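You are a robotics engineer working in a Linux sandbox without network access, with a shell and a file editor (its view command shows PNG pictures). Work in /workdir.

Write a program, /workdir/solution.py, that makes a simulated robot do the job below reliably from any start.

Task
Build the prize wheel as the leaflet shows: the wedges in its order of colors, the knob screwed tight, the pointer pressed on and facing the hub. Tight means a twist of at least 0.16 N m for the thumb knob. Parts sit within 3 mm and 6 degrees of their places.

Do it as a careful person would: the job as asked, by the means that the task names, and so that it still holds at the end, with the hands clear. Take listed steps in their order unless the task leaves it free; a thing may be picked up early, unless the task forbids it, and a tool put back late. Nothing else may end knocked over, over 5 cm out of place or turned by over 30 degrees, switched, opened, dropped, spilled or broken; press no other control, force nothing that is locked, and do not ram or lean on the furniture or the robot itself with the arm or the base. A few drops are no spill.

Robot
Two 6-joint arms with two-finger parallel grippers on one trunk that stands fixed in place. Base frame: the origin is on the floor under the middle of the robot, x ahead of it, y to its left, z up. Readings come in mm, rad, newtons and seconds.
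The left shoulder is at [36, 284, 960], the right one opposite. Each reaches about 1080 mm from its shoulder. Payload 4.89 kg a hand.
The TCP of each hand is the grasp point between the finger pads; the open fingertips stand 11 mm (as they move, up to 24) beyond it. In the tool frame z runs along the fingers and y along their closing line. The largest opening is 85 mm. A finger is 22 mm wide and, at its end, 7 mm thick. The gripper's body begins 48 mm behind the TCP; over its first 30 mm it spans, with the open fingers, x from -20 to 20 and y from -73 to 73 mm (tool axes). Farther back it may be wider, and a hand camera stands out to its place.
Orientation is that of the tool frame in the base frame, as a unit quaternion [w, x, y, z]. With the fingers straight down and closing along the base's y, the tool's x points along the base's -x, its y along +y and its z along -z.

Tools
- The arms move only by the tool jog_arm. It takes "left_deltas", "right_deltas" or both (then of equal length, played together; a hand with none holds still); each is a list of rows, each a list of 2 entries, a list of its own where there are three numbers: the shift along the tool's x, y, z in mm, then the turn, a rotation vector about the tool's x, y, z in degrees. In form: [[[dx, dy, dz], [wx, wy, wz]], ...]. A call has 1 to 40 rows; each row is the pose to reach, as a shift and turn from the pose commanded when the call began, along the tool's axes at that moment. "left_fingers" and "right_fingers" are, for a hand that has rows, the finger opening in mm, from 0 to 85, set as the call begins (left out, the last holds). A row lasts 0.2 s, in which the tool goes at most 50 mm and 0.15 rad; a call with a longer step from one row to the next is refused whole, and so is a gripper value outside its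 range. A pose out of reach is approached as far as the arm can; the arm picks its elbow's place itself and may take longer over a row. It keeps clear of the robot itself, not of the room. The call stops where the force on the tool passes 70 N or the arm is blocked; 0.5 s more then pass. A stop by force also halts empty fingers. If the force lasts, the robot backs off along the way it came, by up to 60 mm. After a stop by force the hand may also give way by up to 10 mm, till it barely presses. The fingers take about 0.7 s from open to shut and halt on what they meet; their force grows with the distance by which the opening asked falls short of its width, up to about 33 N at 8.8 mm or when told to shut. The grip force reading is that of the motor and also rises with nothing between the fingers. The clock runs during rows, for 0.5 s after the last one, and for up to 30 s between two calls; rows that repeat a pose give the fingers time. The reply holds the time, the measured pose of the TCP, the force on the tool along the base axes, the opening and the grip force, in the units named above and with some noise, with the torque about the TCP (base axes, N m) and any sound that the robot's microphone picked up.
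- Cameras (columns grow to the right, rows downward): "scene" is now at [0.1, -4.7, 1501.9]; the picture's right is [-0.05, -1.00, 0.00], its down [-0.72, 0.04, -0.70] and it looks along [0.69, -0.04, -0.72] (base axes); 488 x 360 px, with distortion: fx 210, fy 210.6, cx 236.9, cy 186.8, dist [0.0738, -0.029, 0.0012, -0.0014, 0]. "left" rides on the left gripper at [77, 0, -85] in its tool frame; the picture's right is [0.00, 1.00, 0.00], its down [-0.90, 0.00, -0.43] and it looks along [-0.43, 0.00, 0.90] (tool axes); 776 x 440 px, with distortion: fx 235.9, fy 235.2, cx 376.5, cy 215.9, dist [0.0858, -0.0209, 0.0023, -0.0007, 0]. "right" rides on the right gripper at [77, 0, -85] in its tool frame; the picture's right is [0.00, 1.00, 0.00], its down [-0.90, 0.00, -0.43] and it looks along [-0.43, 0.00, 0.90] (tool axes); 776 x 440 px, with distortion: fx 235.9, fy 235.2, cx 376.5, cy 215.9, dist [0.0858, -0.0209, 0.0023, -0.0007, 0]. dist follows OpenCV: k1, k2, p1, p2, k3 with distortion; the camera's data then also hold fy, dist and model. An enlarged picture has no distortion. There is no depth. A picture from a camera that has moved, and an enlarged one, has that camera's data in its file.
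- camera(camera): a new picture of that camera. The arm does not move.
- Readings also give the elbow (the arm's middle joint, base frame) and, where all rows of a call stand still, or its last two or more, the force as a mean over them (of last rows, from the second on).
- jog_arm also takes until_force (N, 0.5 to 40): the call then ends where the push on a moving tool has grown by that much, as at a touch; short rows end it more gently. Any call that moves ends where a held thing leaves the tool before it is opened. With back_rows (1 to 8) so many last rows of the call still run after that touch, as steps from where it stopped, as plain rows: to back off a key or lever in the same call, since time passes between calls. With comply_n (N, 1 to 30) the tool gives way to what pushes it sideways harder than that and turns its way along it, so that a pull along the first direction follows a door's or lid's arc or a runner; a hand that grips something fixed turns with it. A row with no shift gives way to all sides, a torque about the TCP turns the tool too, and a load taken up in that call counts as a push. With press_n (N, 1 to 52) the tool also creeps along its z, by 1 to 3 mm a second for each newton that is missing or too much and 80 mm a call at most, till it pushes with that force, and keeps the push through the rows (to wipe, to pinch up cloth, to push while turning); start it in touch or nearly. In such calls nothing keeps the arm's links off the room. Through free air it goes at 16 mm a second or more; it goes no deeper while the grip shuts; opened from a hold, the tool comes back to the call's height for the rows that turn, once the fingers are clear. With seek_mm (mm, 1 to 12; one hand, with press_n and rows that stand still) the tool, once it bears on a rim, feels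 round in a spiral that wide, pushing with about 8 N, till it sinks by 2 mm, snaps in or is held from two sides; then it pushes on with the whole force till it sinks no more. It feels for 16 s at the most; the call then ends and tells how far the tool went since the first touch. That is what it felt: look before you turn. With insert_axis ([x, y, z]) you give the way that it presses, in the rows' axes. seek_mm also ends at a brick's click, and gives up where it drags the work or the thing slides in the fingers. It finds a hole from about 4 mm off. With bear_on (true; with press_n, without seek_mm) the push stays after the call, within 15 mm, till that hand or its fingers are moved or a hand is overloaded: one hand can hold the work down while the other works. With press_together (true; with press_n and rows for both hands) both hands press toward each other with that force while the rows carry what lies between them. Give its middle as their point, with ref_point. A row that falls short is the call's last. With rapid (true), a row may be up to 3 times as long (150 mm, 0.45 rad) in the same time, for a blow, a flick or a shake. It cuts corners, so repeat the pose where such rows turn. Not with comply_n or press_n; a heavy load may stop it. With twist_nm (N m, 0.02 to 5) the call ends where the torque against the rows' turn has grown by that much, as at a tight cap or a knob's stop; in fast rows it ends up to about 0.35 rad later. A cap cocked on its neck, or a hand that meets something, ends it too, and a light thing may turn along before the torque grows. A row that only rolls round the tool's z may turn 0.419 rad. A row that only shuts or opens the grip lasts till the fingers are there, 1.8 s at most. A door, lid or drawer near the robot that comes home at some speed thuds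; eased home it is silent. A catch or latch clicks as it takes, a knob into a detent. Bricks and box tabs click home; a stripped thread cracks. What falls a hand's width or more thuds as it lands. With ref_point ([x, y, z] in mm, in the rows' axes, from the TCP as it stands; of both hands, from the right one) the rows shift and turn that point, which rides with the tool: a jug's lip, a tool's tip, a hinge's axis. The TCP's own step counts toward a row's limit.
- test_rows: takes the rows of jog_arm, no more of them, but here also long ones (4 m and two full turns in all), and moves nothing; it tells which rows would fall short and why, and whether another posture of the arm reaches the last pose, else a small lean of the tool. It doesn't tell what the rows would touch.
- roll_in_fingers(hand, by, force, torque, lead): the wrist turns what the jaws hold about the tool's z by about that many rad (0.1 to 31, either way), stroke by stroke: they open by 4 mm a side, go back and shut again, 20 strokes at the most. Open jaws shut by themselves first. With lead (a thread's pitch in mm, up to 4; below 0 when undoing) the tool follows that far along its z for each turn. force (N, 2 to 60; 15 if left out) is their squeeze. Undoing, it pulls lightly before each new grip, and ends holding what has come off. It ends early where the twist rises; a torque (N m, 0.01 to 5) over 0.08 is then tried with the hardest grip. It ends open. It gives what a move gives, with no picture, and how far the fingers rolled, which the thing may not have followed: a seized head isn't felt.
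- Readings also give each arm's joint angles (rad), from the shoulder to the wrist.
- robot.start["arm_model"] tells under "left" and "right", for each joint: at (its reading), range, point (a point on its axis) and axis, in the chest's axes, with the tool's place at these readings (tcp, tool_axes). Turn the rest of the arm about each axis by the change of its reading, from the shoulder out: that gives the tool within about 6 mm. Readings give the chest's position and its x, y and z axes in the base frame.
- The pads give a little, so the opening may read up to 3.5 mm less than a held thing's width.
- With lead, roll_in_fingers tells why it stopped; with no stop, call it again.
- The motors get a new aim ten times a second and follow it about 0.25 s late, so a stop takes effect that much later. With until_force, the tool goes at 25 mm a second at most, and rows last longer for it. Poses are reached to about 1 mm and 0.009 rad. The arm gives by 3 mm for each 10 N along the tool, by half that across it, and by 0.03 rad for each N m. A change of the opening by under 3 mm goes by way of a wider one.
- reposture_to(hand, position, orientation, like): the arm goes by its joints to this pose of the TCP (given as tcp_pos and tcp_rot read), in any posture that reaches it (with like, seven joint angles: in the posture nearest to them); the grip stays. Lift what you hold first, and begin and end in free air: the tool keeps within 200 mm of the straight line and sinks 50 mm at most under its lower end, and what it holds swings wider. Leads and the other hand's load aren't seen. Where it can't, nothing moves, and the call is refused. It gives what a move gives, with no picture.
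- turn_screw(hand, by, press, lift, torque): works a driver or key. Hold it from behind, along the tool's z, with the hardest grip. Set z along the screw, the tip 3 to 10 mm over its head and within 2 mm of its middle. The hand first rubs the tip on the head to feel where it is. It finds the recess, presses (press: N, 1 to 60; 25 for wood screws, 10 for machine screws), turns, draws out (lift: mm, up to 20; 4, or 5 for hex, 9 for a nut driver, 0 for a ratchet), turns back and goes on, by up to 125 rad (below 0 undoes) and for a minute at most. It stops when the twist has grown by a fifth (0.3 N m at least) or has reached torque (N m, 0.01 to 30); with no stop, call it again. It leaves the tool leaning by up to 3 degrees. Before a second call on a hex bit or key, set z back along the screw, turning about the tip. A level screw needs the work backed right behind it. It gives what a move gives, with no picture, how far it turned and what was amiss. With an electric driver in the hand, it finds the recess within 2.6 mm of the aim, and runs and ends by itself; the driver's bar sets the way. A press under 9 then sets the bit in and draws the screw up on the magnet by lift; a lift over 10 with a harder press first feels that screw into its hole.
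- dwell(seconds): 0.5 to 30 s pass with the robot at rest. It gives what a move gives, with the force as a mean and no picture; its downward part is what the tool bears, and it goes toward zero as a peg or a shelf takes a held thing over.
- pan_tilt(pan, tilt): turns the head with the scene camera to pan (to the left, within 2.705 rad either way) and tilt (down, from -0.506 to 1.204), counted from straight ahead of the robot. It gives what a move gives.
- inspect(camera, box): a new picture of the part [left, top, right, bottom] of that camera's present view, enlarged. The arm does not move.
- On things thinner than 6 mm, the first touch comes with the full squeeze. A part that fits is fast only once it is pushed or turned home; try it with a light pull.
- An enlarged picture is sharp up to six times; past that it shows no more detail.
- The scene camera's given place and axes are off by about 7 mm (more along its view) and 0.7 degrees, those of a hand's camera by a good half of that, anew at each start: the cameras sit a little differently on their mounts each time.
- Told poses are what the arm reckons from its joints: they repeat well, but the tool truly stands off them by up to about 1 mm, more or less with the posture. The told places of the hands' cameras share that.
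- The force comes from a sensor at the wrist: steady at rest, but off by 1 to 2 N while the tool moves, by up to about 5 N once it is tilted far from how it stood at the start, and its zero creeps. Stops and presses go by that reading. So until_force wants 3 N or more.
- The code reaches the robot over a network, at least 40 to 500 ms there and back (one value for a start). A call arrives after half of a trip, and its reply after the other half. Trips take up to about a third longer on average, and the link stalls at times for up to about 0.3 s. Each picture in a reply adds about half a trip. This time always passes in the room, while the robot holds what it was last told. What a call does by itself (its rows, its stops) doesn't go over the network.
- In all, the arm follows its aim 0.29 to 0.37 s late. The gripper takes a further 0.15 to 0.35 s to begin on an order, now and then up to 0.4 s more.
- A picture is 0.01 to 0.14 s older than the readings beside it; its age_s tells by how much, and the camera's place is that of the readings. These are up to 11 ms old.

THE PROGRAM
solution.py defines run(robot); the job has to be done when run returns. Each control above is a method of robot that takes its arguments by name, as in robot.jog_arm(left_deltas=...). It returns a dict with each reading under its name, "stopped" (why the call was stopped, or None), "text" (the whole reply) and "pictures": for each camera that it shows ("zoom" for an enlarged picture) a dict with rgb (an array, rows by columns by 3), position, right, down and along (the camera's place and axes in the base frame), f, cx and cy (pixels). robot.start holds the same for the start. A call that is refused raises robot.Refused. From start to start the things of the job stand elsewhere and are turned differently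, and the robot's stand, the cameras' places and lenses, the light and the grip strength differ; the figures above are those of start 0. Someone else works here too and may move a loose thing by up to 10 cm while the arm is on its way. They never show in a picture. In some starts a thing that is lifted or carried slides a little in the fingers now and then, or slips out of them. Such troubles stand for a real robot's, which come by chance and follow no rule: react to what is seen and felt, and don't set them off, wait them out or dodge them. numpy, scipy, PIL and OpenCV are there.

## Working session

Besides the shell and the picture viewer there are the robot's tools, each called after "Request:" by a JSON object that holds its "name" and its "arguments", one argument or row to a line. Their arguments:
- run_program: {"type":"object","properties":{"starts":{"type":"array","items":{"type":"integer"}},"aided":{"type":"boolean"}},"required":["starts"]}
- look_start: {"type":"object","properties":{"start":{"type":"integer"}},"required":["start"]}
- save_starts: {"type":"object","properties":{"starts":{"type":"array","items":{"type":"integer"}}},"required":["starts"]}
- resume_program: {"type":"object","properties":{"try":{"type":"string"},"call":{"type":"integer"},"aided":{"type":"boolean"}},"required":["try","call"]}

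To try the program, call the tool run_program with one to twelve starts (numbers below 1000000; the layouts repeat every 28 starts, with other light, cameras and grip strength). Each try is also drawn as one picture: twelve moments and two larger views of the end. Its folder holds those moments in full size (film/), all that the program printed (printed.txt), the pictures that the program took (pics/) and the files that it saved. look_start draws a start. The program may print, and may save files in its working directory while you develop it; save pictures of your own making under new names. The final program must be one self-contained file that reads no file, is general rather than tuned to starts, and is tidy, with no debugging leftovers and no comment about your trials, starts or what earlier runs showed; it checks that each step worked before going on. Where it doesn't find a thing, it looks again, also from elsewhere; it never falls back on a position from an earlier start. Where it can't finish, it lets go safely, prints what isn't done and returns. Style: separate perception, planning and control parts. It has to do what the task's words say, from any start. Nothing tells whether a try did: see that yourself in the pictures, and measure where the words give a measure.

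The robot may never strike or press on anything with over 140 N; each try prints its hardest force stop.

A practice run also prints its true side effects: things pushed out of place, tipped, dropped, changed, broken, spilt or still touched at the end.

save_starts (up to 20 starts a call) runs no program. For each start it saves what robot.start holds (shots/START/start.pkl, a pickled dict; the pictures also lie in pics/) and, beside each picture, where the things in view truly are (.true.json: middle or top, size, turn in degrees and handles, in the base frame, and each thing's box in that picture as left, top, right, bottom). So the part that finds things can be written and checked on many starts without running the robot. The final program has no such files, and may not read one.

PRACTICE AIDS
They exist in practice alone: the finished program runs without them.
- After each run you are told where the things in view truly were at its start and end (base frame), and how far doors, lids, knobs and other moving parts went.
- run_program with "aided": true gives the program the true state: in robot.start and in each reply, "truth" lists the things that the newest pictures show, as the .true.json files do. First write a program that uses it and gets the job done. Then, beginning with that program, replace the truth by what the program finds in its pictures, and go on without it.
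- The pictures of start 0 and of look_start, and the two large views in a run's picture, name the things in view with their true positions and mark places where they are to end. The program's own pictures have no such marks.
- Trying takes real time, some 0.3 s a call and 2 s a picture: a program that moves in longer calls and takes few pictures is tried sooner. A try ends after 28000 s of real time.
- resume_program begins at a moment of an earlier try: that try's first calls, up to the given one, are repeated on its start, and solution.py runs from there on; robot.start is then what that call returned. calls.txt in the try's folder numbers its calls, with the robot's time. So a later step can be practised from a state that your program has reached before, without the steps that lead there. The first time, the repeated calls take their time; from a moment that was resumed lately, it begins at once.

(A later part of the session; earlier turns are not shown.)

Request:
{"name": "run_program", "arguments": {
  "starts": [5609,5611,5612,5613,5614,5615,5616,5617,5618,5619,5620,5631]
}}

```text
start 5609: the program ran to its end; ended at 944 s after 475 calls; force stops 0; side effects: none; picture: runs/037_start5609/film.png
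truly, at the start (base frame, mm): wheel stand middle [900.0, 60.0, 778.0], turned -90.0 degrees; glide collar middle [713.0, 145.0, 745.0], turned 158.0 degrees; ribbed disc middle [950.0, 344.0, 754.0], turned -160.0 degrees; red wedge middle [866.0, -256.0, 753.0], turned -78.0 degrees; white wedge middle [712.0, -152.0, 753.0], turned -56.0 degrees; blue wedge middle [907.0, -357.0, 753.0], turned -8.0 degrees; yellow wedge middle [895.0, -484.0, 753.0], turned 98.0 degrees; purple wedge middle [915.0, -132.0, 753.0], turned 17.0 degrees; green wedge middle [1042.0, -144.0, 753.0], turned 180.0 degrees; black wedge middle [755.0, -357.0, 753.0], turned 20.0 degrees; orange wedge middle [1099.0, -373.0, 753.0], turned -140.0 degrees; hub cover middle [760.0, 382.0, 749.0], turned 23.0 degrees; thumb knob middle [827.0, 550.0, 753.0], turned 19.0 degrees; arrow pointer middle [753.0, 246.0, 766.0], turned 57.0 degrees
truly, at the end (base frame, mm): wheel stand middle [900.0, 59.0, 778.0], turned -90.0 degrees; glide collar middle [901.0, 79.0, 765.0], turned 131.0 degrees; ribbed disc middle [900.0, 79.0, 784.0], turned 180.0 degrees; red wedge middle [900.0, 22.0, 789.0], turned -90.0 degrees; white wedge middle [941.0, 38.0, 789.0], turned -45.0 degrees; blue wedge middle [958.0, 79.0, 789.0], turned 0.0 degrees; yellow wedge middle [942.0, 121.0, 789.0], turned 45.0 degrees; purple wedge middle [900.0, 138.0, 789.0], turned 90.0 degrees; green wedge middle [859.0, 121.0, 789.0], turned 135.0 degrees; black wedge middle [841.0, 80.0, 789.0], turned 180.0 degrees; orange wedge middle [859.0, 39.0, 789.0], turned -135.0 degrees; hub cover middle [900.0, 79.0, 794.0], turned -68.0 degrees; thumb knob middle [900.0, 79.0, 818.0], turned -45.0 degrees; arrow pointer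 middle [901.0, -28.0, 786.0], turned -90.0 degrees
Leaflet, clockwise: yellow wedge, blue wedge, white wedge, red wedge, orange wedge, black wedge, green wedge, purple wedge
Fitted: collar
Fitted: disc
Fitted: yellow wedge
Fitted: blue wedge
Fitted: white wedge
Fitted: red wedge
Fitted: orange wedge
Fitted: black wedge
Fitted: green wedge
Fitted: purple wedge
Trouble with the hub cover: the fingers don't hold it
Fitted: hub cover
The knob took a twist of 0.53 N m
Fitted: knob
Fitted: pointer
The prize wheel is complete.

start 5611: the program ran to its end; ended at 1109 s after 516 calls; force stops 0; side effects: none; picture: runs/037_start5611/film.png
truly, at the start (base frame, mm): wheel stand middle [900.0, 84.0, 778.0], turned -178.0 degrees; glide collar middle [833.0, 386.0, 745.0], turned 0.0 degrees; ribbed disc middle [988.0, 337.0, 754.0], turned 1.0 degrees; red wedge middle [881.0, -236.0, 753.0], turned -6.0 degrees; white wedge middle [740.0, -87.0, 753.0], turned 78.0 degrees; blue wedge middle [967.0, -454.0, 753.0], turned 55.0 degrees; yellow wedge middle [738.0, -441.0, 753.0], turned -145.0 degrees; purple wedge middle [1090.0, -312.0, 753.0], turned -146.0 degrees; green wedge middle [1003.0, -175.0, 753.0], turned 171.0 degrees; black wedge middle [771.0, -234.0, 753.0], turned -136.0 degrees; orange wedge middle [856.0, -380.0, 753.0], turned -172.0 degrees; hub cover middle [846.0, -82.0, 749.0], turned 38.0 degrees; thumb knob middle [781.0, 532.0, 753.0], turned 166.0 degrees; arrow pointer middle [806.0, 278.0, 766.0], turned -107.0 degrees
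truly, at the end (base frame, mm): wheel stand middle [900.0, 83.0, 778.0], turned -178.0 degrees; glide collar middle [920.0, 84.0, 765.0], turned -27.0 degrees; ribbed disc middle [919.0, 84.0, 784.0], turned 0.0 degrees; red wedge middle [861.0, 84.0, 789.0], turned 180.0 degrees; white wedge middle [878.0, 42.0, 789.0], turned -135.0 degrees; blue wedge middle [919.0, 26.0, 789.0], turned -90.0 degrees; yellow wedge middle [960.0, 43.0, 789.0], turned -45.0 degrees; purple wedge middle [978.0, 84.0, 789.0], turned 0.0 degrees; green wedge middle [960.0, 124.0, 789.0], turned 45.0 degrees; black wedge middle [920.0, 142.0, 789.0], turned 90.0 degrees; orange wedge middle [878.0, 125.0, 789.0], turned 135.0 degrees; hub cover middle [920.0, 84.0, 794.0], turned 55.0 degrees; thumb knob middle [920.0, 84.0, 818.0], turned 137.0 degrees; arrow pointer middle [813.0, 80.0, 786.0], turned -179.0 degrees
Leaflet, clockwise: yellow wedge, blue wedge, white wedge, red wedge, orange wedge, black wedge, green wedge, purple wedge
Fitted: collar
Fitted: disc
Fitted: yellow wedge
Fitted: blue wedge
Fitted: white wedge
Fitted: red wedge
Fitted: orange wedge
Fitted: black wedge
Fitted: green wedge
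Trouble with the purple wedge: the fingers don't hold it
Fitted: purple wedge
Fitted: hub cover
The knob took a twist of 0.40 N m
Fitted: knob
Fitted: pointer
The prize wheel is complete.

start 5612: the program ran to its end; ended at 681 s after 399 calls; force stops 0; side effects: none; picture: runs/037_start5612/film.png
truly, at the start (base frame, mm): wheel stand middle [805.0, -57.0, 778.0], turned -91.0 degrees; glide collar middle [652.0, -288.0, 745.0], turned -29.0 degrees; ribbed disc middle [821.0, 272.0, 754.0], turned -84.0 degrees; red wedge middle [894.0, -457.0, 753.0], turned -68.0 degrees; white wedge middle [773.0, -335.0, 753.0], turned -167.0 degrees; blue wedge middle [672.0, -582.0, 753.0], turned -91.0 degrees; yellow wedge middle [834.0, -565.0, 753.0], turned 22.0 degrees; purple wedge middle [612.0, -97.0, 753.0], turned 150.0 degrees; green wedge middle [884.0, -254.0, 753.0], turned 25.0 degrees; black wedge middle [671.0, -444.0, 753.0], turned -57.0 degrees; orange wedge middle [781.0, -452.0, 753.0], turned 68.0 degrees; hub cover middle [647.0, 182.0, 749.0], turned -88.0 degrees; thumb knob middle [631.0, 63.0, 753.0], turned 25.0 degrees; arrow pointer middle [643.0, 277.0, 766.0], turned 21.0 degrees
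truly, at the end (base frame, mm): wheel stand middle [805.0, -57.0, 778.0], turned -91.0 degrees; glide collar middle [805.0, -37.0, 765.0], turned -8.0 degrees; ribbed disc middle [805.0, -37.0, 784.0], turned -93.0 degrees; red wedge middle [801.0, -96.0, 789.0], turned -93.0 degrees; white wedge middle [844.0, -81.0, 789.0], turned -48.0 degrees; blue wedge middle [863.0, -40.0, 789.0], turned -3.0 degrees; yellow wedge middle [848.0, 3.0, 789.0], turned 42.0 degrees; purple wedge middle [808.0, 21.0, 789.0], turned 87.0 degrees; green wedge middle [765.0, 6.0, 789.0], turned 133.0 degrees; black wedge middle [746.0, -35.0, 789.0], turned 177.0 degrees; orange wedge middle [761.0, -76.0, 789.0], turned -138.0 degrees; hub cover middle [805.0, -37.0, 794.0], turned -90.0 degrees; thumb knob middle [805.0, -37.0, 818.0], turned 44.0 degrees; arrow pointer middle [803.0, -144.0, 786.0], turned -91.0 degrees
Leaflet, clockwise: yellow wedge, blue wedge, white wedge, red wedge, orange wedge, black wedge, green wedge, purple wedge
Fitted: collar
Fitted: disc
Fitted: yellow wedge
Fitted: blue wedge
Fitted: white wedge
Fitted: red wedge
Fitted: orange wedge
Fitted: black wedge
Fitted: green wedge
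Fitted: purple wedge
Fitted: hub cover
The knob took a twist of 0.43 N m
Fitted: knob
Fitted: pointer
The prize wheel is complete.

start 5613: the program ran to its end; ended at 705 s after 377 calls; force stops 0; side effects: none; picture: runs/037_start5613/film.png
truly, at the start (base frame, mm): wheel stand middle [803.0, -53.0, 778.0], turned -93.0 degrees; glide collar middle [638.0, 8.0, 745.0], turned 156.0 degrees; ribbed disc middle [824.0, 267.0, 754.0], turned -84.0 degrees; red wedge middle [829.0, -505.0, 753.0], turned 92.0 degrees; white wedge middle [605.0, -131.0, 753.0], turned -45.0 degrees; blue wedge middle [884.0, -340.0, 753.0], turned 90.0 degrees; yellow wedge middle [677.0, -519.0, 753.0], turned -120.0 degrees; purple wedge middle [770.0, -250.0, 753.0], turned 105.0 degrees; green wedge middle [893.0, -243.0, 753.0], turned -174.0 degrees; black wedge middle [645.0, -309.0, 753.0], turned 89.0 degrees; orange wedge middle [775.0, -368.0, 753.0], turned 56.0 degrees; hub cover middle [649.0, 154.0, 749.0], turned 154.0 degrees; thumb knob middle [661.0, 391.0, 753.0], turned -58.0 degrees; arrow pointer middle [638.0, 323.0, 766.0], turned -139.0 degrees
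truly, at the end (base frame, mm): wheel stand middle [802.0, -52.0, 778.0], turned -93.0 degrees; glide collar middle [804.0, -32.0, 765.0], turned 161.0 degrees; ribbed disc middle [803.0, -33.0, 784.0], turned -97.0 degrees; red wedge middle [796.0, -91.0, 789.0], turned -97.0 degrees; white wedge middle [840.0, -78.0, 789.0], turned -52.0 degrees; blue wedge middle [862.0, -40.0, 789.0], turned -7.0 degrees; yellow wedge middle [849.0, 4.0, 789.0], turned 38.0 degrees; purple wedge middle [810.0, 24.0, 789.0], turned 83.0 degrees; green wedge middle [767.0, 13.0, 789.0], turned 129.0 degrees; black wedge middle [746.0, -26.0, 789.0], turned 173.0 degrees; orange wedge middle [758.0, -69.0, 789.0], turned -142.0 degrees; hub cover middle [803.0, -33.0, 794.0], turned 142.0 degrees; thumb knob middle [803.0, -32.0, 818.0], turned -138.0 degrees; arrow pointer middle [798.0, -139.0, 786.0], turned -94.0 degrees
Leaflet, clockwise: yellow wedge, blue wedge, white wedge, red wedge, orange wedge, black wedge, green wedge, purple wedge
Fitted: collar
Fitted: disc
Fitted: yellow wedge
Fitted: blue wedge
Fitted: white wedge
Fitted: red wedge
Fitted: orange wedge
Fitted: black wedge
Fitted: green wedge
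Fitted: purple wedge
Fitted: hub cover
The knob took a twist of 0.75 N m
Fitted: knob
Fitted: pointer
The prize wheel is complete.

start 5614: the program ran to its end; ended at 886 s after 467 calls; force stops 0; side effects: none; picture: runs/037_start5614/film.png
truly, at the start (base frame, mm): wheel stand middle [877.0, 51.0, 778.0], turned -85.0 degrees; glide collar middle [698.0, 163.0, 745.0], turned 178.0 degrees; ribbed disc middle [877.0, 330.0, 754.0], turned -81.0 degrees; red wedge middle [902.0, -256.0, 753.0], turned 87.0 degrees; white wedge middle [715.0, -166.0, 753.0], turned 175.0 degrees; blue wedge middle [671.0, 21.0, 753.0], turned 82.0 degrees; yellow wedge middle [968.0, -372.0, 753.0], turned 55.0 degrees; purple wedge middle [808.0, -188.0, 753.0], turned -1.0 degrees; green wedge middle [919.0, -149.0, 753.0], turned -68.0 degrees; black wedge middle [729.0, -295.0, 753.0], turned -166.0 degrees; orange wedge middle [753.0, -411.0, 753.0], turned -10.0 degrees; hub cover middle [884.0, 539.0, 749.0], turned -74.0 degrees; thumb knob middle [692.0, 434.0, 753.0], turned 14.0 degrees; arrow pointer middle [694.0, 497.0, 766.0], turned 28.0 degrees
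truly, at the end (base frame, mm): wheel stand middle [876.0, 51.0, 778.0], turned -85.0 degrees; glide collar middle [875.0, 71.0, 765.0], turned -176.0 degrees; ribbed disc middle [875.0, 71.0, 784.0], turned -86.0 degrees; red wedge middle [878.0, 12.0, 789.0], turned -86.0 degrees; white wedge middle [919.0, 32.0, 789.0], turned -41.0 degrees; blue wedge middle [932.0, 75.0, 789.0], turned 4.0 degrees; yellow wedge middle [913.0, 114.0, 789.0], turned 49.0 degrees; purple wedge middle [870.0, 129.0, 789.0], turned 94.0 degrees; green wedge middle [831.0, 109.0, 789.0], turned 139.0 degrees; black wedge middle [817.0, 67.0, 789.0], turned -176.0 degrees; orange wedge middle [836.0, 26.0, 789.0], turned -131.0 degrees; hub cover middle [875.0, 71.0, 794.0], turned -77.0 degrees; thumb knob middle [875.0, 71.0, 818.0], turned 51.0 degrees; arrow pointer middle [885.0, -36.0, 786.0], turned -84.0 degrees
Leaflet, clockwise: yellow wedge, blue wedge, white wedge, red wedge, orange wedge, black wedge, green wedge, purple wedge
Trouble with the collar: the collar is not where it was
Fitted: collar
Fitted: disc
Fitted: yellow wedge
Fitted: blue wedge
Fitted: white wedge
Trouble with the red wedge: the fingers don't hold it
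Fitted: red wedge
Fitted: orange wedge
Fitted: black wedge
Fitted: green wedge
Fitted: purple wedge
Trouble with the hub cover: the fingers don't hold it
Fitted: hub cover
The knob took a twist of 0.51 N m
Fitted: knob
Fitted: pointer
The prize wheel is complete.

start 5615: the program ran to its end; ended at 681 s after 379 calls; force stops 0; side effects: none; picture: runs/037_start5615/film.png
truly, at the start (base frame, mm): wheel stand middle [824.0, 102.0, 778.0], turned -87.0 degrees; glide collar middle [643.0, 160.0, 745.0], turned -151.0 degrees; ribbed disc middle [860.0, 372.0, 754.0], turned -15.0 degrees; red wedge middle [769.0, -267.0, 753.0], turned 6.0 degrees; white wedge middle [678.0, -85.0, 753.0], turned -3.0 degrees; blue wedge middle [906.0, -328.0, 753.0], turned -19.0 degrees; yellow wedge middle [668.0, -387.0, 753.0], turned 5.0 degrees; purple wedge middle [790.0, -164.0, 753.0], turned 170.0 degrees; green wedge middle [898.0, -126.0, 753.0], turned -38.0 degrees; black wedge middle [647.0, -213.0, 753.0], turned 13.0 degrees; orange wedge middle [798.0, -409.0, 753.0], turned 99.0 degrees; hub cover middle [632.0, 332.0, 749.0], turned -75.0 degrees; thumb knob middle [700.0, 615.0, 753.0], turned -85.0 degrees; arrow pointer middle [687.0, 468.0, 766.0], turned 85.0 degrees
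truly, at the end (base frame, mm): wheel stand middle [823.0, 102.0, 778.0], turned -87.0 degrees; glide collar middle [822.0, 122.0, 765.0], turned -159.0 degrees; ribbed disc middle [822.0, 122.0, 784.0], turned -52.0 degrees; red wedge middle [815.0, 63.0, 789.0], turned -97.0 degrees; white wedge middle [858.0, 75.0, 789.0], turned -52.0 degrees; blue wedge middle [881.0, 114.0, 789.0], turned -7.0 degrees; yellow wedge middle [868.0, 157.0, 789.0], turned 38.0 degrees; purple wedge middle [830.0, 180.0, 789.0], turned 83.0 degrees; green wedge middle [787.0, 167.0, 789.0], turned 128.0 degrees; black wedge middle [765.0, 129.0, 789.0], turned 173.0 degrees; orange wedge middle [777.0, 87.0, 789.0], turned -142.0 degrees; hub cover middle [823.0, 122.0, 794.0], turned -94.0 degrees; thumb knob middle [822.0, 122.0, 818.0], turned -133.0 degrees; arrow pointer middle [827.0, 15.0, 786.0], turned -88.0 degrees
Leaflet, clockwise: yellow wedge, blue wedge, white wedge, red wedge, orange wedge, black wedge, green wedge, purple wedge
Fitted: collar
Fitted: disc
Fitted: yellow wedge
Fitted: blue wedge
Fitted: white wedge
Fitted: red wedge
Fitted: orange wedge
Fitted: black wedge
Fitted: green wedge
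Fitted: purple wedge
Fitted: hub cover
The knob took a twist of 0.50 N m
Fitted: knob
Fitted: pointer
The prize wheel is complete.

start 5616: the program ran to its end; ended at 966 s after 471 calls; force stops 0; side effects: none; picture: runs/037_start5616/film.png
truly, at the start (base frame, mm): wheel stand middle [805.0, -18.0, 778.0], turned 172.0 degrees; glide collar middle [953.0, 162.0, 745.0], turned -152.0 degrees; ribbed disc middle [875.0, 327.0, 754.0], turned 91.0 degrees; red wedge middle [694.0, -440.0, 753.0], turned 48.0 degrees; white wedge middle [718.0, -210.0, 753.0], turned -159.0 degrees; blue wedge middle [1040.0, -265.0, 753.0], turned 147.0 degrees; yellow wedge middle [865.0, -324.0, 753.0], turned 119.0 degrees; purple wedge middle [820.0, -195.0, 753.0], turned 89.0 degrees; green wedge middle [937.0, -201.0, 753.0], turned -175.0 degrees; black wedge middle [704.0, -320.0, 753.0], turned -2.0 degrees; orange wedge middle [934.0, -468.0, 753.0], turned 102.0 degrees; hub cover middle [703.0, 272.0, 749.0], turned -120.0 degrees; thumb knob middle [689.0, 539.0, 753.0], turned -9.0 degrees; arrow pointer middle [796.0, 515.0, 766.0], turned -24.0 degrees
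truly, at the end (base frame, mm): wheel stand middle [806.0, -14.0, 778.0], turned 172.0 degrees; glide collar middle [825.0, -17.0, 765.0], turned -159.0 degrees; ribbed disc middle [825.0, -17.0, 784.0], turned 81.0 degrees; red wedge middle [768.0, -7.0, 789.0], turned 171.0 degrees; white wedge middle [777.0, -51.0, 789.0], turned -144.0 degrees; blue wedge middle [816.0, -74.0, 789.0], turned -99.0 degrees; yellow wedge middle [859.0, -64.0, 789.0], turned -54.0 degrees; purple wedge middle [883.0, -26.0, 789.0], turned -9.0 degrees; green wedge middle [872.0, 17.0, 789.0], turned 36.0 degrees; black wedge middle [834.0, 41.0, 789.0], turned 81.0 degrees; orange wedge middle [791.0, 30.0, 789.0], turned 126.0 degrees; hub cover middle [825.0, -17.0, 794.0], turned -143.0 degrees; thumb knob middle [825.0, -17.0, 818.0], turned -53.0 degrees; arrow pointer middle [719.0, -2.0, 786.0], turned 170.0 degrees
Leaflet, clockwise: yellow wedge, blue wedge, white wedge, red wedge, orange wedge, black wedge, green wedge, purple wedge
Trouble with the collar: the collar is not where it was
Fitted: collar
Fitted: disc
Fitted: yellow wedge
Fitted: blue wedge
Fitted: white wedge
Fitted: red wedge
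Fitted: orange wedge
Fitted: black wedge
Trouble with the green wedge: it doesn't sit right
Fitted: green wedge
Fitted: purple wedge
Fitted: hub cover
The knob took a twist of 0.04 N m
The knob took a twist of 0.39 N m
Fitted: knob
The pointer is not fast yet
Fitted: pointer
The prize wheel is complete.

start 5617: the program ran to its end; ended at 986 s after 468 calls; force stops 0; side effects: none; picture: runs/037_start5617/film.png
truly, at the start (base frame, mm): wheel stand middle [897.0, -81.0, 778.0], turned 180.0 degrees; glide collar middle [794.0, 87.0, 745.0], turned -119.0 degrees; ribbed disc middle [921.0, 268.0, 754.0], turned -169.0 degrees; red wedge middle [825.0, -319.0, 753.0], turned 0.0 degrees; white wedge middle [688.0, -169.0, 753.0], turned 77.0 degrees; blue wedge middle [723.0, -268.0, 753.0], turned 178.0 degrees; yellow wedge middle [703.0, -554.0, 753.0], turned 71.0 degrees; purple wedge middle [926.0, -452.0, 753.0], turned -87.0 degrees; green wedge middle [991.0, -298.0, 753.0], turned -9.0 degrees; black wedge middle [714.0, -422.0, 753.0], turned 132.0 degrees; orange wedge middle [819.0, -545.0, 753.0], turned 114.0 degrees; hub cover middle [705.0, -60.0, 749.0], turned -93.0 degrees; thumb knob middle [905.0, 113.0, 753.0], turned 98.0 degrees; arrow pointer middle [767.0, 176.0, 766.0], turned 112.0 degrees
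truly, at the end (base frame, mm): wheel stand middle [896.0, -80.0, 778.0], turned 180.0 degrees; glide collar middle [917.0, -80.0, 765.0], turned -152.0 degrees; ribbed disc middle [916.0, -80.0, 784.0], turned -145.0 degrees; red wedge middle [859.0, -70.0, 789.0], turned 170.0 degrees; white wedge middle [868.0, -114.0, 789.0], turned -145.0 degrees; blue wedge middle [906.0, -139.0, 789.0], turned -100.0 degrees; yellow wedge middle [950.0, -129.0, 789.0], turned -55.0 degrees; purple wedge middle [974.0, -91.0, 789.0], turned -10.0 degrees; green wedge middle [964.0, -47.0, 789.0], turned 35.0 degrees; black wedge middle [926.0, -22.0, 789.0], turned 81.0 degrees; orange wedge middle [883.0, -33.0, 789.0], turned 125.0 degrees; hub cover middle [916.0, -80.0, 794.0], turned -91.0 degrees; thumb knob middle [916.0, -80.0, 818.0], turned 90.0 degrees; arrow pointer middle [809.0, -80.0, 786.0], turned 180.0 degrees
Leaflet, clockwise: yellow wedge, blue wedge, white wedge, red wedge, orange wedge, black wedge, green wedge, purple wedge
Fitted: collar
Fitted: disc
Fitted: yellow wedge
Fitted: blue wedge
Fitted: white wedge
Fitted: red wedge
Fitted: orange wedge
Fitted: black wedge
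Fitted: green wedge
Trouble with the purple wedge: it doesn't sit right
Fitted: purple wedge
Fitted: hub cover
The knob took a twist of 0.39 N m
Fitted: knob
Fitted: pointer
The prize wheel is complete.

start 5618: the program ran to its end; ended at 722 s after 380 calls; force stops 0; side effects: none; picture: runs/037_start5618/film.png
truly, at the start (base frame, mm): wheel stand middle [867.0, 88.0, 778.0], turned 1.0 degrees; glide collar middle [732.0, 240.0, 745.0], turned -90.0 degrees; ribbed disc middle [895.0, 347.0, 754.0], turned -86.0 degrees; red wedge middle [814.0, -251.0, 753.0], turned -7.0 degrees; white wedge middle [692.0, -197.0, 753.0], turned 50.0 degrees; blue wedge middle [923.0, -299.0, 753.0], turned 101.0 degrees; yellow wedge middle [725.0, -492.0, 753.0], turned 107.0 degrees; purple wedge middle [806.0, -94.0, 753.0], turned -15.0 degrees; green wedge middle [1000.0, -92.0, 753.0], turned 148.0 degrees; black wedge middle [695.0, -320.0, 753.0], turned -177.0 degrees; orange wedge middle [813.0, -370.0, 753.0], turned 169.0 degrees; hub cover middle [735.0, 335.0, 749.0], turned -79.0 degrees; thumb knob middle [691.0, 115.0, 753.0], turned -176.0 degrees; arrow pointer middle [857.0, 517.0, 766.0], turned -24.0 degrees
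truly, at the end (base frame, mm): wheel stand middle [866.0, 87.0, 778.0], turned 1.0 degrees; glide collar middle [847.0, 87.0, 765.0], turned -70.0 degrees; ribbed disc middle [846.0, 87.0, 784.0], turned -91.0 degrees; red wedge middle [904.0, 86.0, 789.0], turned 0.0 degrees; white wedge middle [888.0, 127.0, 789.0], turned 44.0 degrees; blue wedge middle [847.0, 145.0, 789.0], turned 88.0 degrees; yellow wedge middle [806.0, 128.0, 789.0], turned 135.0 degrees; purple wedge middle [788.0, 88.0, 789.0], turned 179.0 degrees; green wedge middle [804.0, 46.0, 789.0], turned -136.0 degrees; black wedge middle [846.0, 28.0, 789.0], turned -91.0 degrees; orange wedge middle [887.0, 44.0, 789.0], turned -46.0 degrees; hub cover middle [846.0, 87.0, 794.0], turned -100.0 degrees; thumb knob middle [846.0, 87.0, 818.0], turned -178.0 degrees; arrow pointer middle [953.0, 89.0, 786.0], turned 1.0 degrees
Leaflet, clockwise: yellow wedge, blue wedge, white wedge, red wedge, orange wedge, black wedge, green wedge, purple wedge
Fitted: collar
Fitted: disc
Fitted: yellow wedge
Fitted: blue wedge
Fitted: white wedge
Fitted: red wedge
Fitted: orange wedge
Fitted: black wedge
Fitted: green wedge
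Fitted: purple wedge
Fitted: hub cover
The knob took a twist of 0.80 N m
Fitted: knob
Fitted: pointer
The prize wheel is complete.

start 5619: the program ran to its end; ended at 659 s after 387 calls; force stops 0; side effects: none; picture: runs/037_start5619/film.png
truly, at the start (base frame, mm): wheel stand middle [739.0, 117.0, 778.0], turned -87.0 degrees; glide collar middle [674.0, -70.0, 745.0], turned -91.0 degrees; ribbed disc middle [797.0, 408.0, 754.0], turned -80.0 degrees; red wedge middle [759.0, -207.0, 753.0], turned -4.0 degrees; white wedge middle [590.0, -117.0, 753.0], turned 178.0 degrees; blue wedge middle [922.0, -65.0, 753.0], turned -81.0 degrees; yellow wedge middle [623.0, -325.0, 753.0], turned -94.0 degrees; purple wedge middle [887.0, -240.0, 753.0], turned 58.0 degrees; green wedge middle [781.0, -92.0, 753.0], turned 108.0 degrees; black wedge middle [579.0, -221.0, 753.0], turned -152.0 degrees; orange wedge middle [776.0, -309.0, 753.0], turned -119.0 degrees; hub cover middle [589.0, 512.0, 749.0], turned 27.0 degrees; thumb knob middle [562.0, 353.0, 753.0], turned 61.0 degrees; arrow pointer middle [760.0, 611.0, 766.0], turned -59.0 degrees
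truly, at the end (base frame, mm): wheel stand middle [736.0, 117.0, 778.0], turned -87.0 degrees; glide collar middle [735.0, 137.0, 765.0], turned -69.0 degrees; ribbed disc middle [735.0, 137.0, 784.0], turned -86.0 degrees; red wedge middle [739.0, 79.0, 789.0], turned -86.0 degrees; white wedge middle [779.0, 100.0, 789.0], turned -41.0 degrees; blue wedge middle [793.0, 141.0, 789.0], turned 4.0 degrees; yellow wedge middle [774.0, 181.0, 789.0], turned 50.0 degrees; purple wedge middle [731.0, 196.0, 789.0], turned 94.0 degrees; green wedge middle [690.0, 175.0, 789.0], turned 139.0 degrees; black wedge middle [677.0, 133.0, 789.0], turned -176.0 degrees; orange wedge middle [697.0, 93.0, 789.0], turned -131.0 degrees; hub cover middle [735.0, 138.0, 794.0], turned -6.0 degrees; thumb knob middle [735.0, 137.0, 818.0], turned 48.0 degrees; arrow pointer middle [741.0, 30.0, 786.0], turned -86.0 degrees
Leaflet, clockwise: yellow wedge, blue wedge, white wedge, red wedge, orange wedge, black wedge, green wedge, purple wedge
Fitted: collar
Fitted: disc
Fitted: yellow wedge
Fitted: blue wedge
Fitted: white wedge
Fitted: red wedge
Fitted: orange wedge
Fitted: black wedge
Fitted: green wedge
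Fitted: purple wedge
Fitted: hub cover
The knob took a twist of 0.43 N m
Fitted: knob
Fitted: pointer
The prize wheel is complete.

start 5620: the program ran to its end; ended at 764 s after 402 calls; force stops 0; side effects: none; picture: runs/037_start5620/film.png
truly, at the start (base frame, mm): wheel stand middle [878.0, -86.0, 778.0], turned 88.0 degrees; glide collar middle [751.0, 304.0, 745.0], turned -27.0 degrees; ribbed disc middle [985.0, 238.0, 754.0], turned -97.0 degrees; red wedge middle [815.0, -405.0, 753.0], turned 3.0 degrees; white wedge middle [780.0, -303.0, 753.0], turned -82.0 degrees; blue wedge middle [979.0, -454.0, 753.0], turned 109.0 degrees; yellow wedge middle [880.0, -566.0, 753.0], turned 57.0 degrees; purple wedge middle [688.0, -446.0, 753.0], turned -55.0 degrees; green wedge middle [983.0, -349.0, 753.0], turned 170.0 degrees; black wedge middle [705.0, -189.0, 753.0], turned 16.0 degrees; orange wedge middle [742.0, -614.0, 753.0], turned -65.0 degrees; hub cover middle [728.0, 201.0, 749.0], turned 26.0 degrees; thumb knob middle [668.0, 369.0, 753.0], turned 151.0 degrees; arrow pointer middle [848.0, 400.0, 766.0], turned -91.0 degrees
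truly, at the end (base frame, mm): wheel stand middle [878.0, -86.0, 778.0], turned 88.0 degrees; glide collar middle [877.0, -106.0, 765.0], turned -68.0 degrees; ribbed disc middle [877.0, -106.0, 784.0], turned -138.0 degrees; red wedge middle [880.0, -48.0, 789.0], turned 87.0 degrees; white wedge middle [839.0, -63.0, 789.0], turned 132.0 degrees; blue wedge middle [819.0, -103.0, 789.0], turned 177.0 degrees; yellow wedge middle [835.0, -145.0, 789.0], turned -138.0 degrees; purple wedge middle [874.0, -165.0, 789.0], turned -93.0 degrees; green wedge middle [916.0, -150.0, 789.0], turned -48.0 degrees; black wedge middle [936.0, -110.0, 789.0], turned -3.0 degrees; orange wedge middle [921.0, -67.0, 789.0], turned 42.0 degrees; hub cover middle [877.0, -106.0, 794.0], turned -4.0 degrees; thumb knob middle [877.0, -106.0, 818.0], turned 132.0 degrees; arrow pointer middle [881.0, 1.0, 786.0], turned 88.0 degrees
Leaflet, clockwise: yellow wedge, blue wedge, white wedge, red wedge, orange wedge, black wedge, green wedge, purple wedge
Fitted: collar
Fitted: disc
Trouble with the yellow wedge: the yellow wedge is not where it was
Fitted: yellow wedge
Fitted: blue wedge
Fitted: white wedge
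Fitted: red wedge
Fitted: orange wedge
Fitted: black wedge
Fitted: green wedge
Fitted: purple wedge
Fitted: hub cover
The knob took a twist of 0.47 N m
Fitted: knob
Fitted: pointer
The prize wheel is complete.

start 5631: the program ran to its end; ended at 732 s after 417 calls; force stops 0; side effects: none; picture: runs/037_start5631/film.png
truly, at the start (base frame, mm): wheel stand middle [887.0, -89.0, 778.0], turned -89.0 degrees; glide collar middle [712.0, -48.0, 745.0], turned -92.0 degrees; ribbed disc middle [887.0, 185.0, 754.0], turned -74.0 degrees; red wedge middle [824.0, -384.0, 753.0], turned 10.0 degrees; white wedge middle [698.0, -140.0, 753.0], turned 177.0 degrees; blue wedge middle [1038.0, -443.0, 753.0], turned 157.0 degrees; yellow wedge middle [701.0, -525.0, 753.0], turned -49.0 degrees; purple wedge middle [777.0, -288.0, 753.0], turned -174.0 degrees; green wedge middle [952.0, -292.0, 753.0], turned -161.0 degrees; black wedge middle [712.0, -413.0, 753.0], turned -8.0 degrees; orange wedge middle [848.0, -540.0, 753.0], turned -31.0 degrees; hub cover middle [697.0, 37.0, 749.0], turned 179.0 degrees; thumb knob middle [813.0, 386.0, 753.0], turned 42.0 degrees; arrow pointer middle [695.0, 158.0, 766.0], turned 146.0 degrees
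truly, at the end (base frame, mm): wheel stand middle [887.0, -89.0, 778.0], turned -89.0 degrees; glide collar middle [886.0, -69.0, 765.0], turned -96.0 degrees; ribbed disc middle [886.0, -70.0, 784.0], turned -87.0 degrees; red wedge middle [889.0, -128.0, 789.0], turned -87.0 degrees; white wedge middle [930.0, -109.0, 789.0], turned -42.0 degrees; blue wedge middle [945.0, -66.0, 789.0], turned 3.0 degrees; yellow wedge middle [925.0, -26.0, 789.0], turned 48.0 degrees; purple wedge middle [883.0, -12.0, 789.0], turned 93.0 degrees; green wedge middle [843.0, -31.0, 789.0], turned 138.0 degrees; black wedge middle [828.0, -73.0, 789.0], turned -176.0 degrees; orange wedge middle [848.0, -114.0, 789.0], turned -132.0 degrees; hub cover middle [886.0, -69.0, 794.0], turned 166.0 degrees; thumb knob middle [886.0, -69.0, 818.0], turned 1.0 degrees; arrow pointer middle [889.0, -176.0, 786.0], turned -89.0 degrees
Leaflet, clockwise: yellow wedge, blue wedge, white wedge, red wedge, orange wedge, black wedge, green wedge, purple wedge
Fitted: collar
Fitted: disc
Fitted: yellow wedge
Fitted: blue wedge
Fitted: white wedge
Fitted: red wedge
Fitted: orange wedge
Fitted: black wedge
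Fitted: green wedge
Trouble with the purple wedge: the fingers don't hold it
Fitted: purple wedge
Fitted: hub cover
The knob took a twist of 0.51 N m
Fitted: knob
Fitted: pointer
The prize wheel is complete.
```

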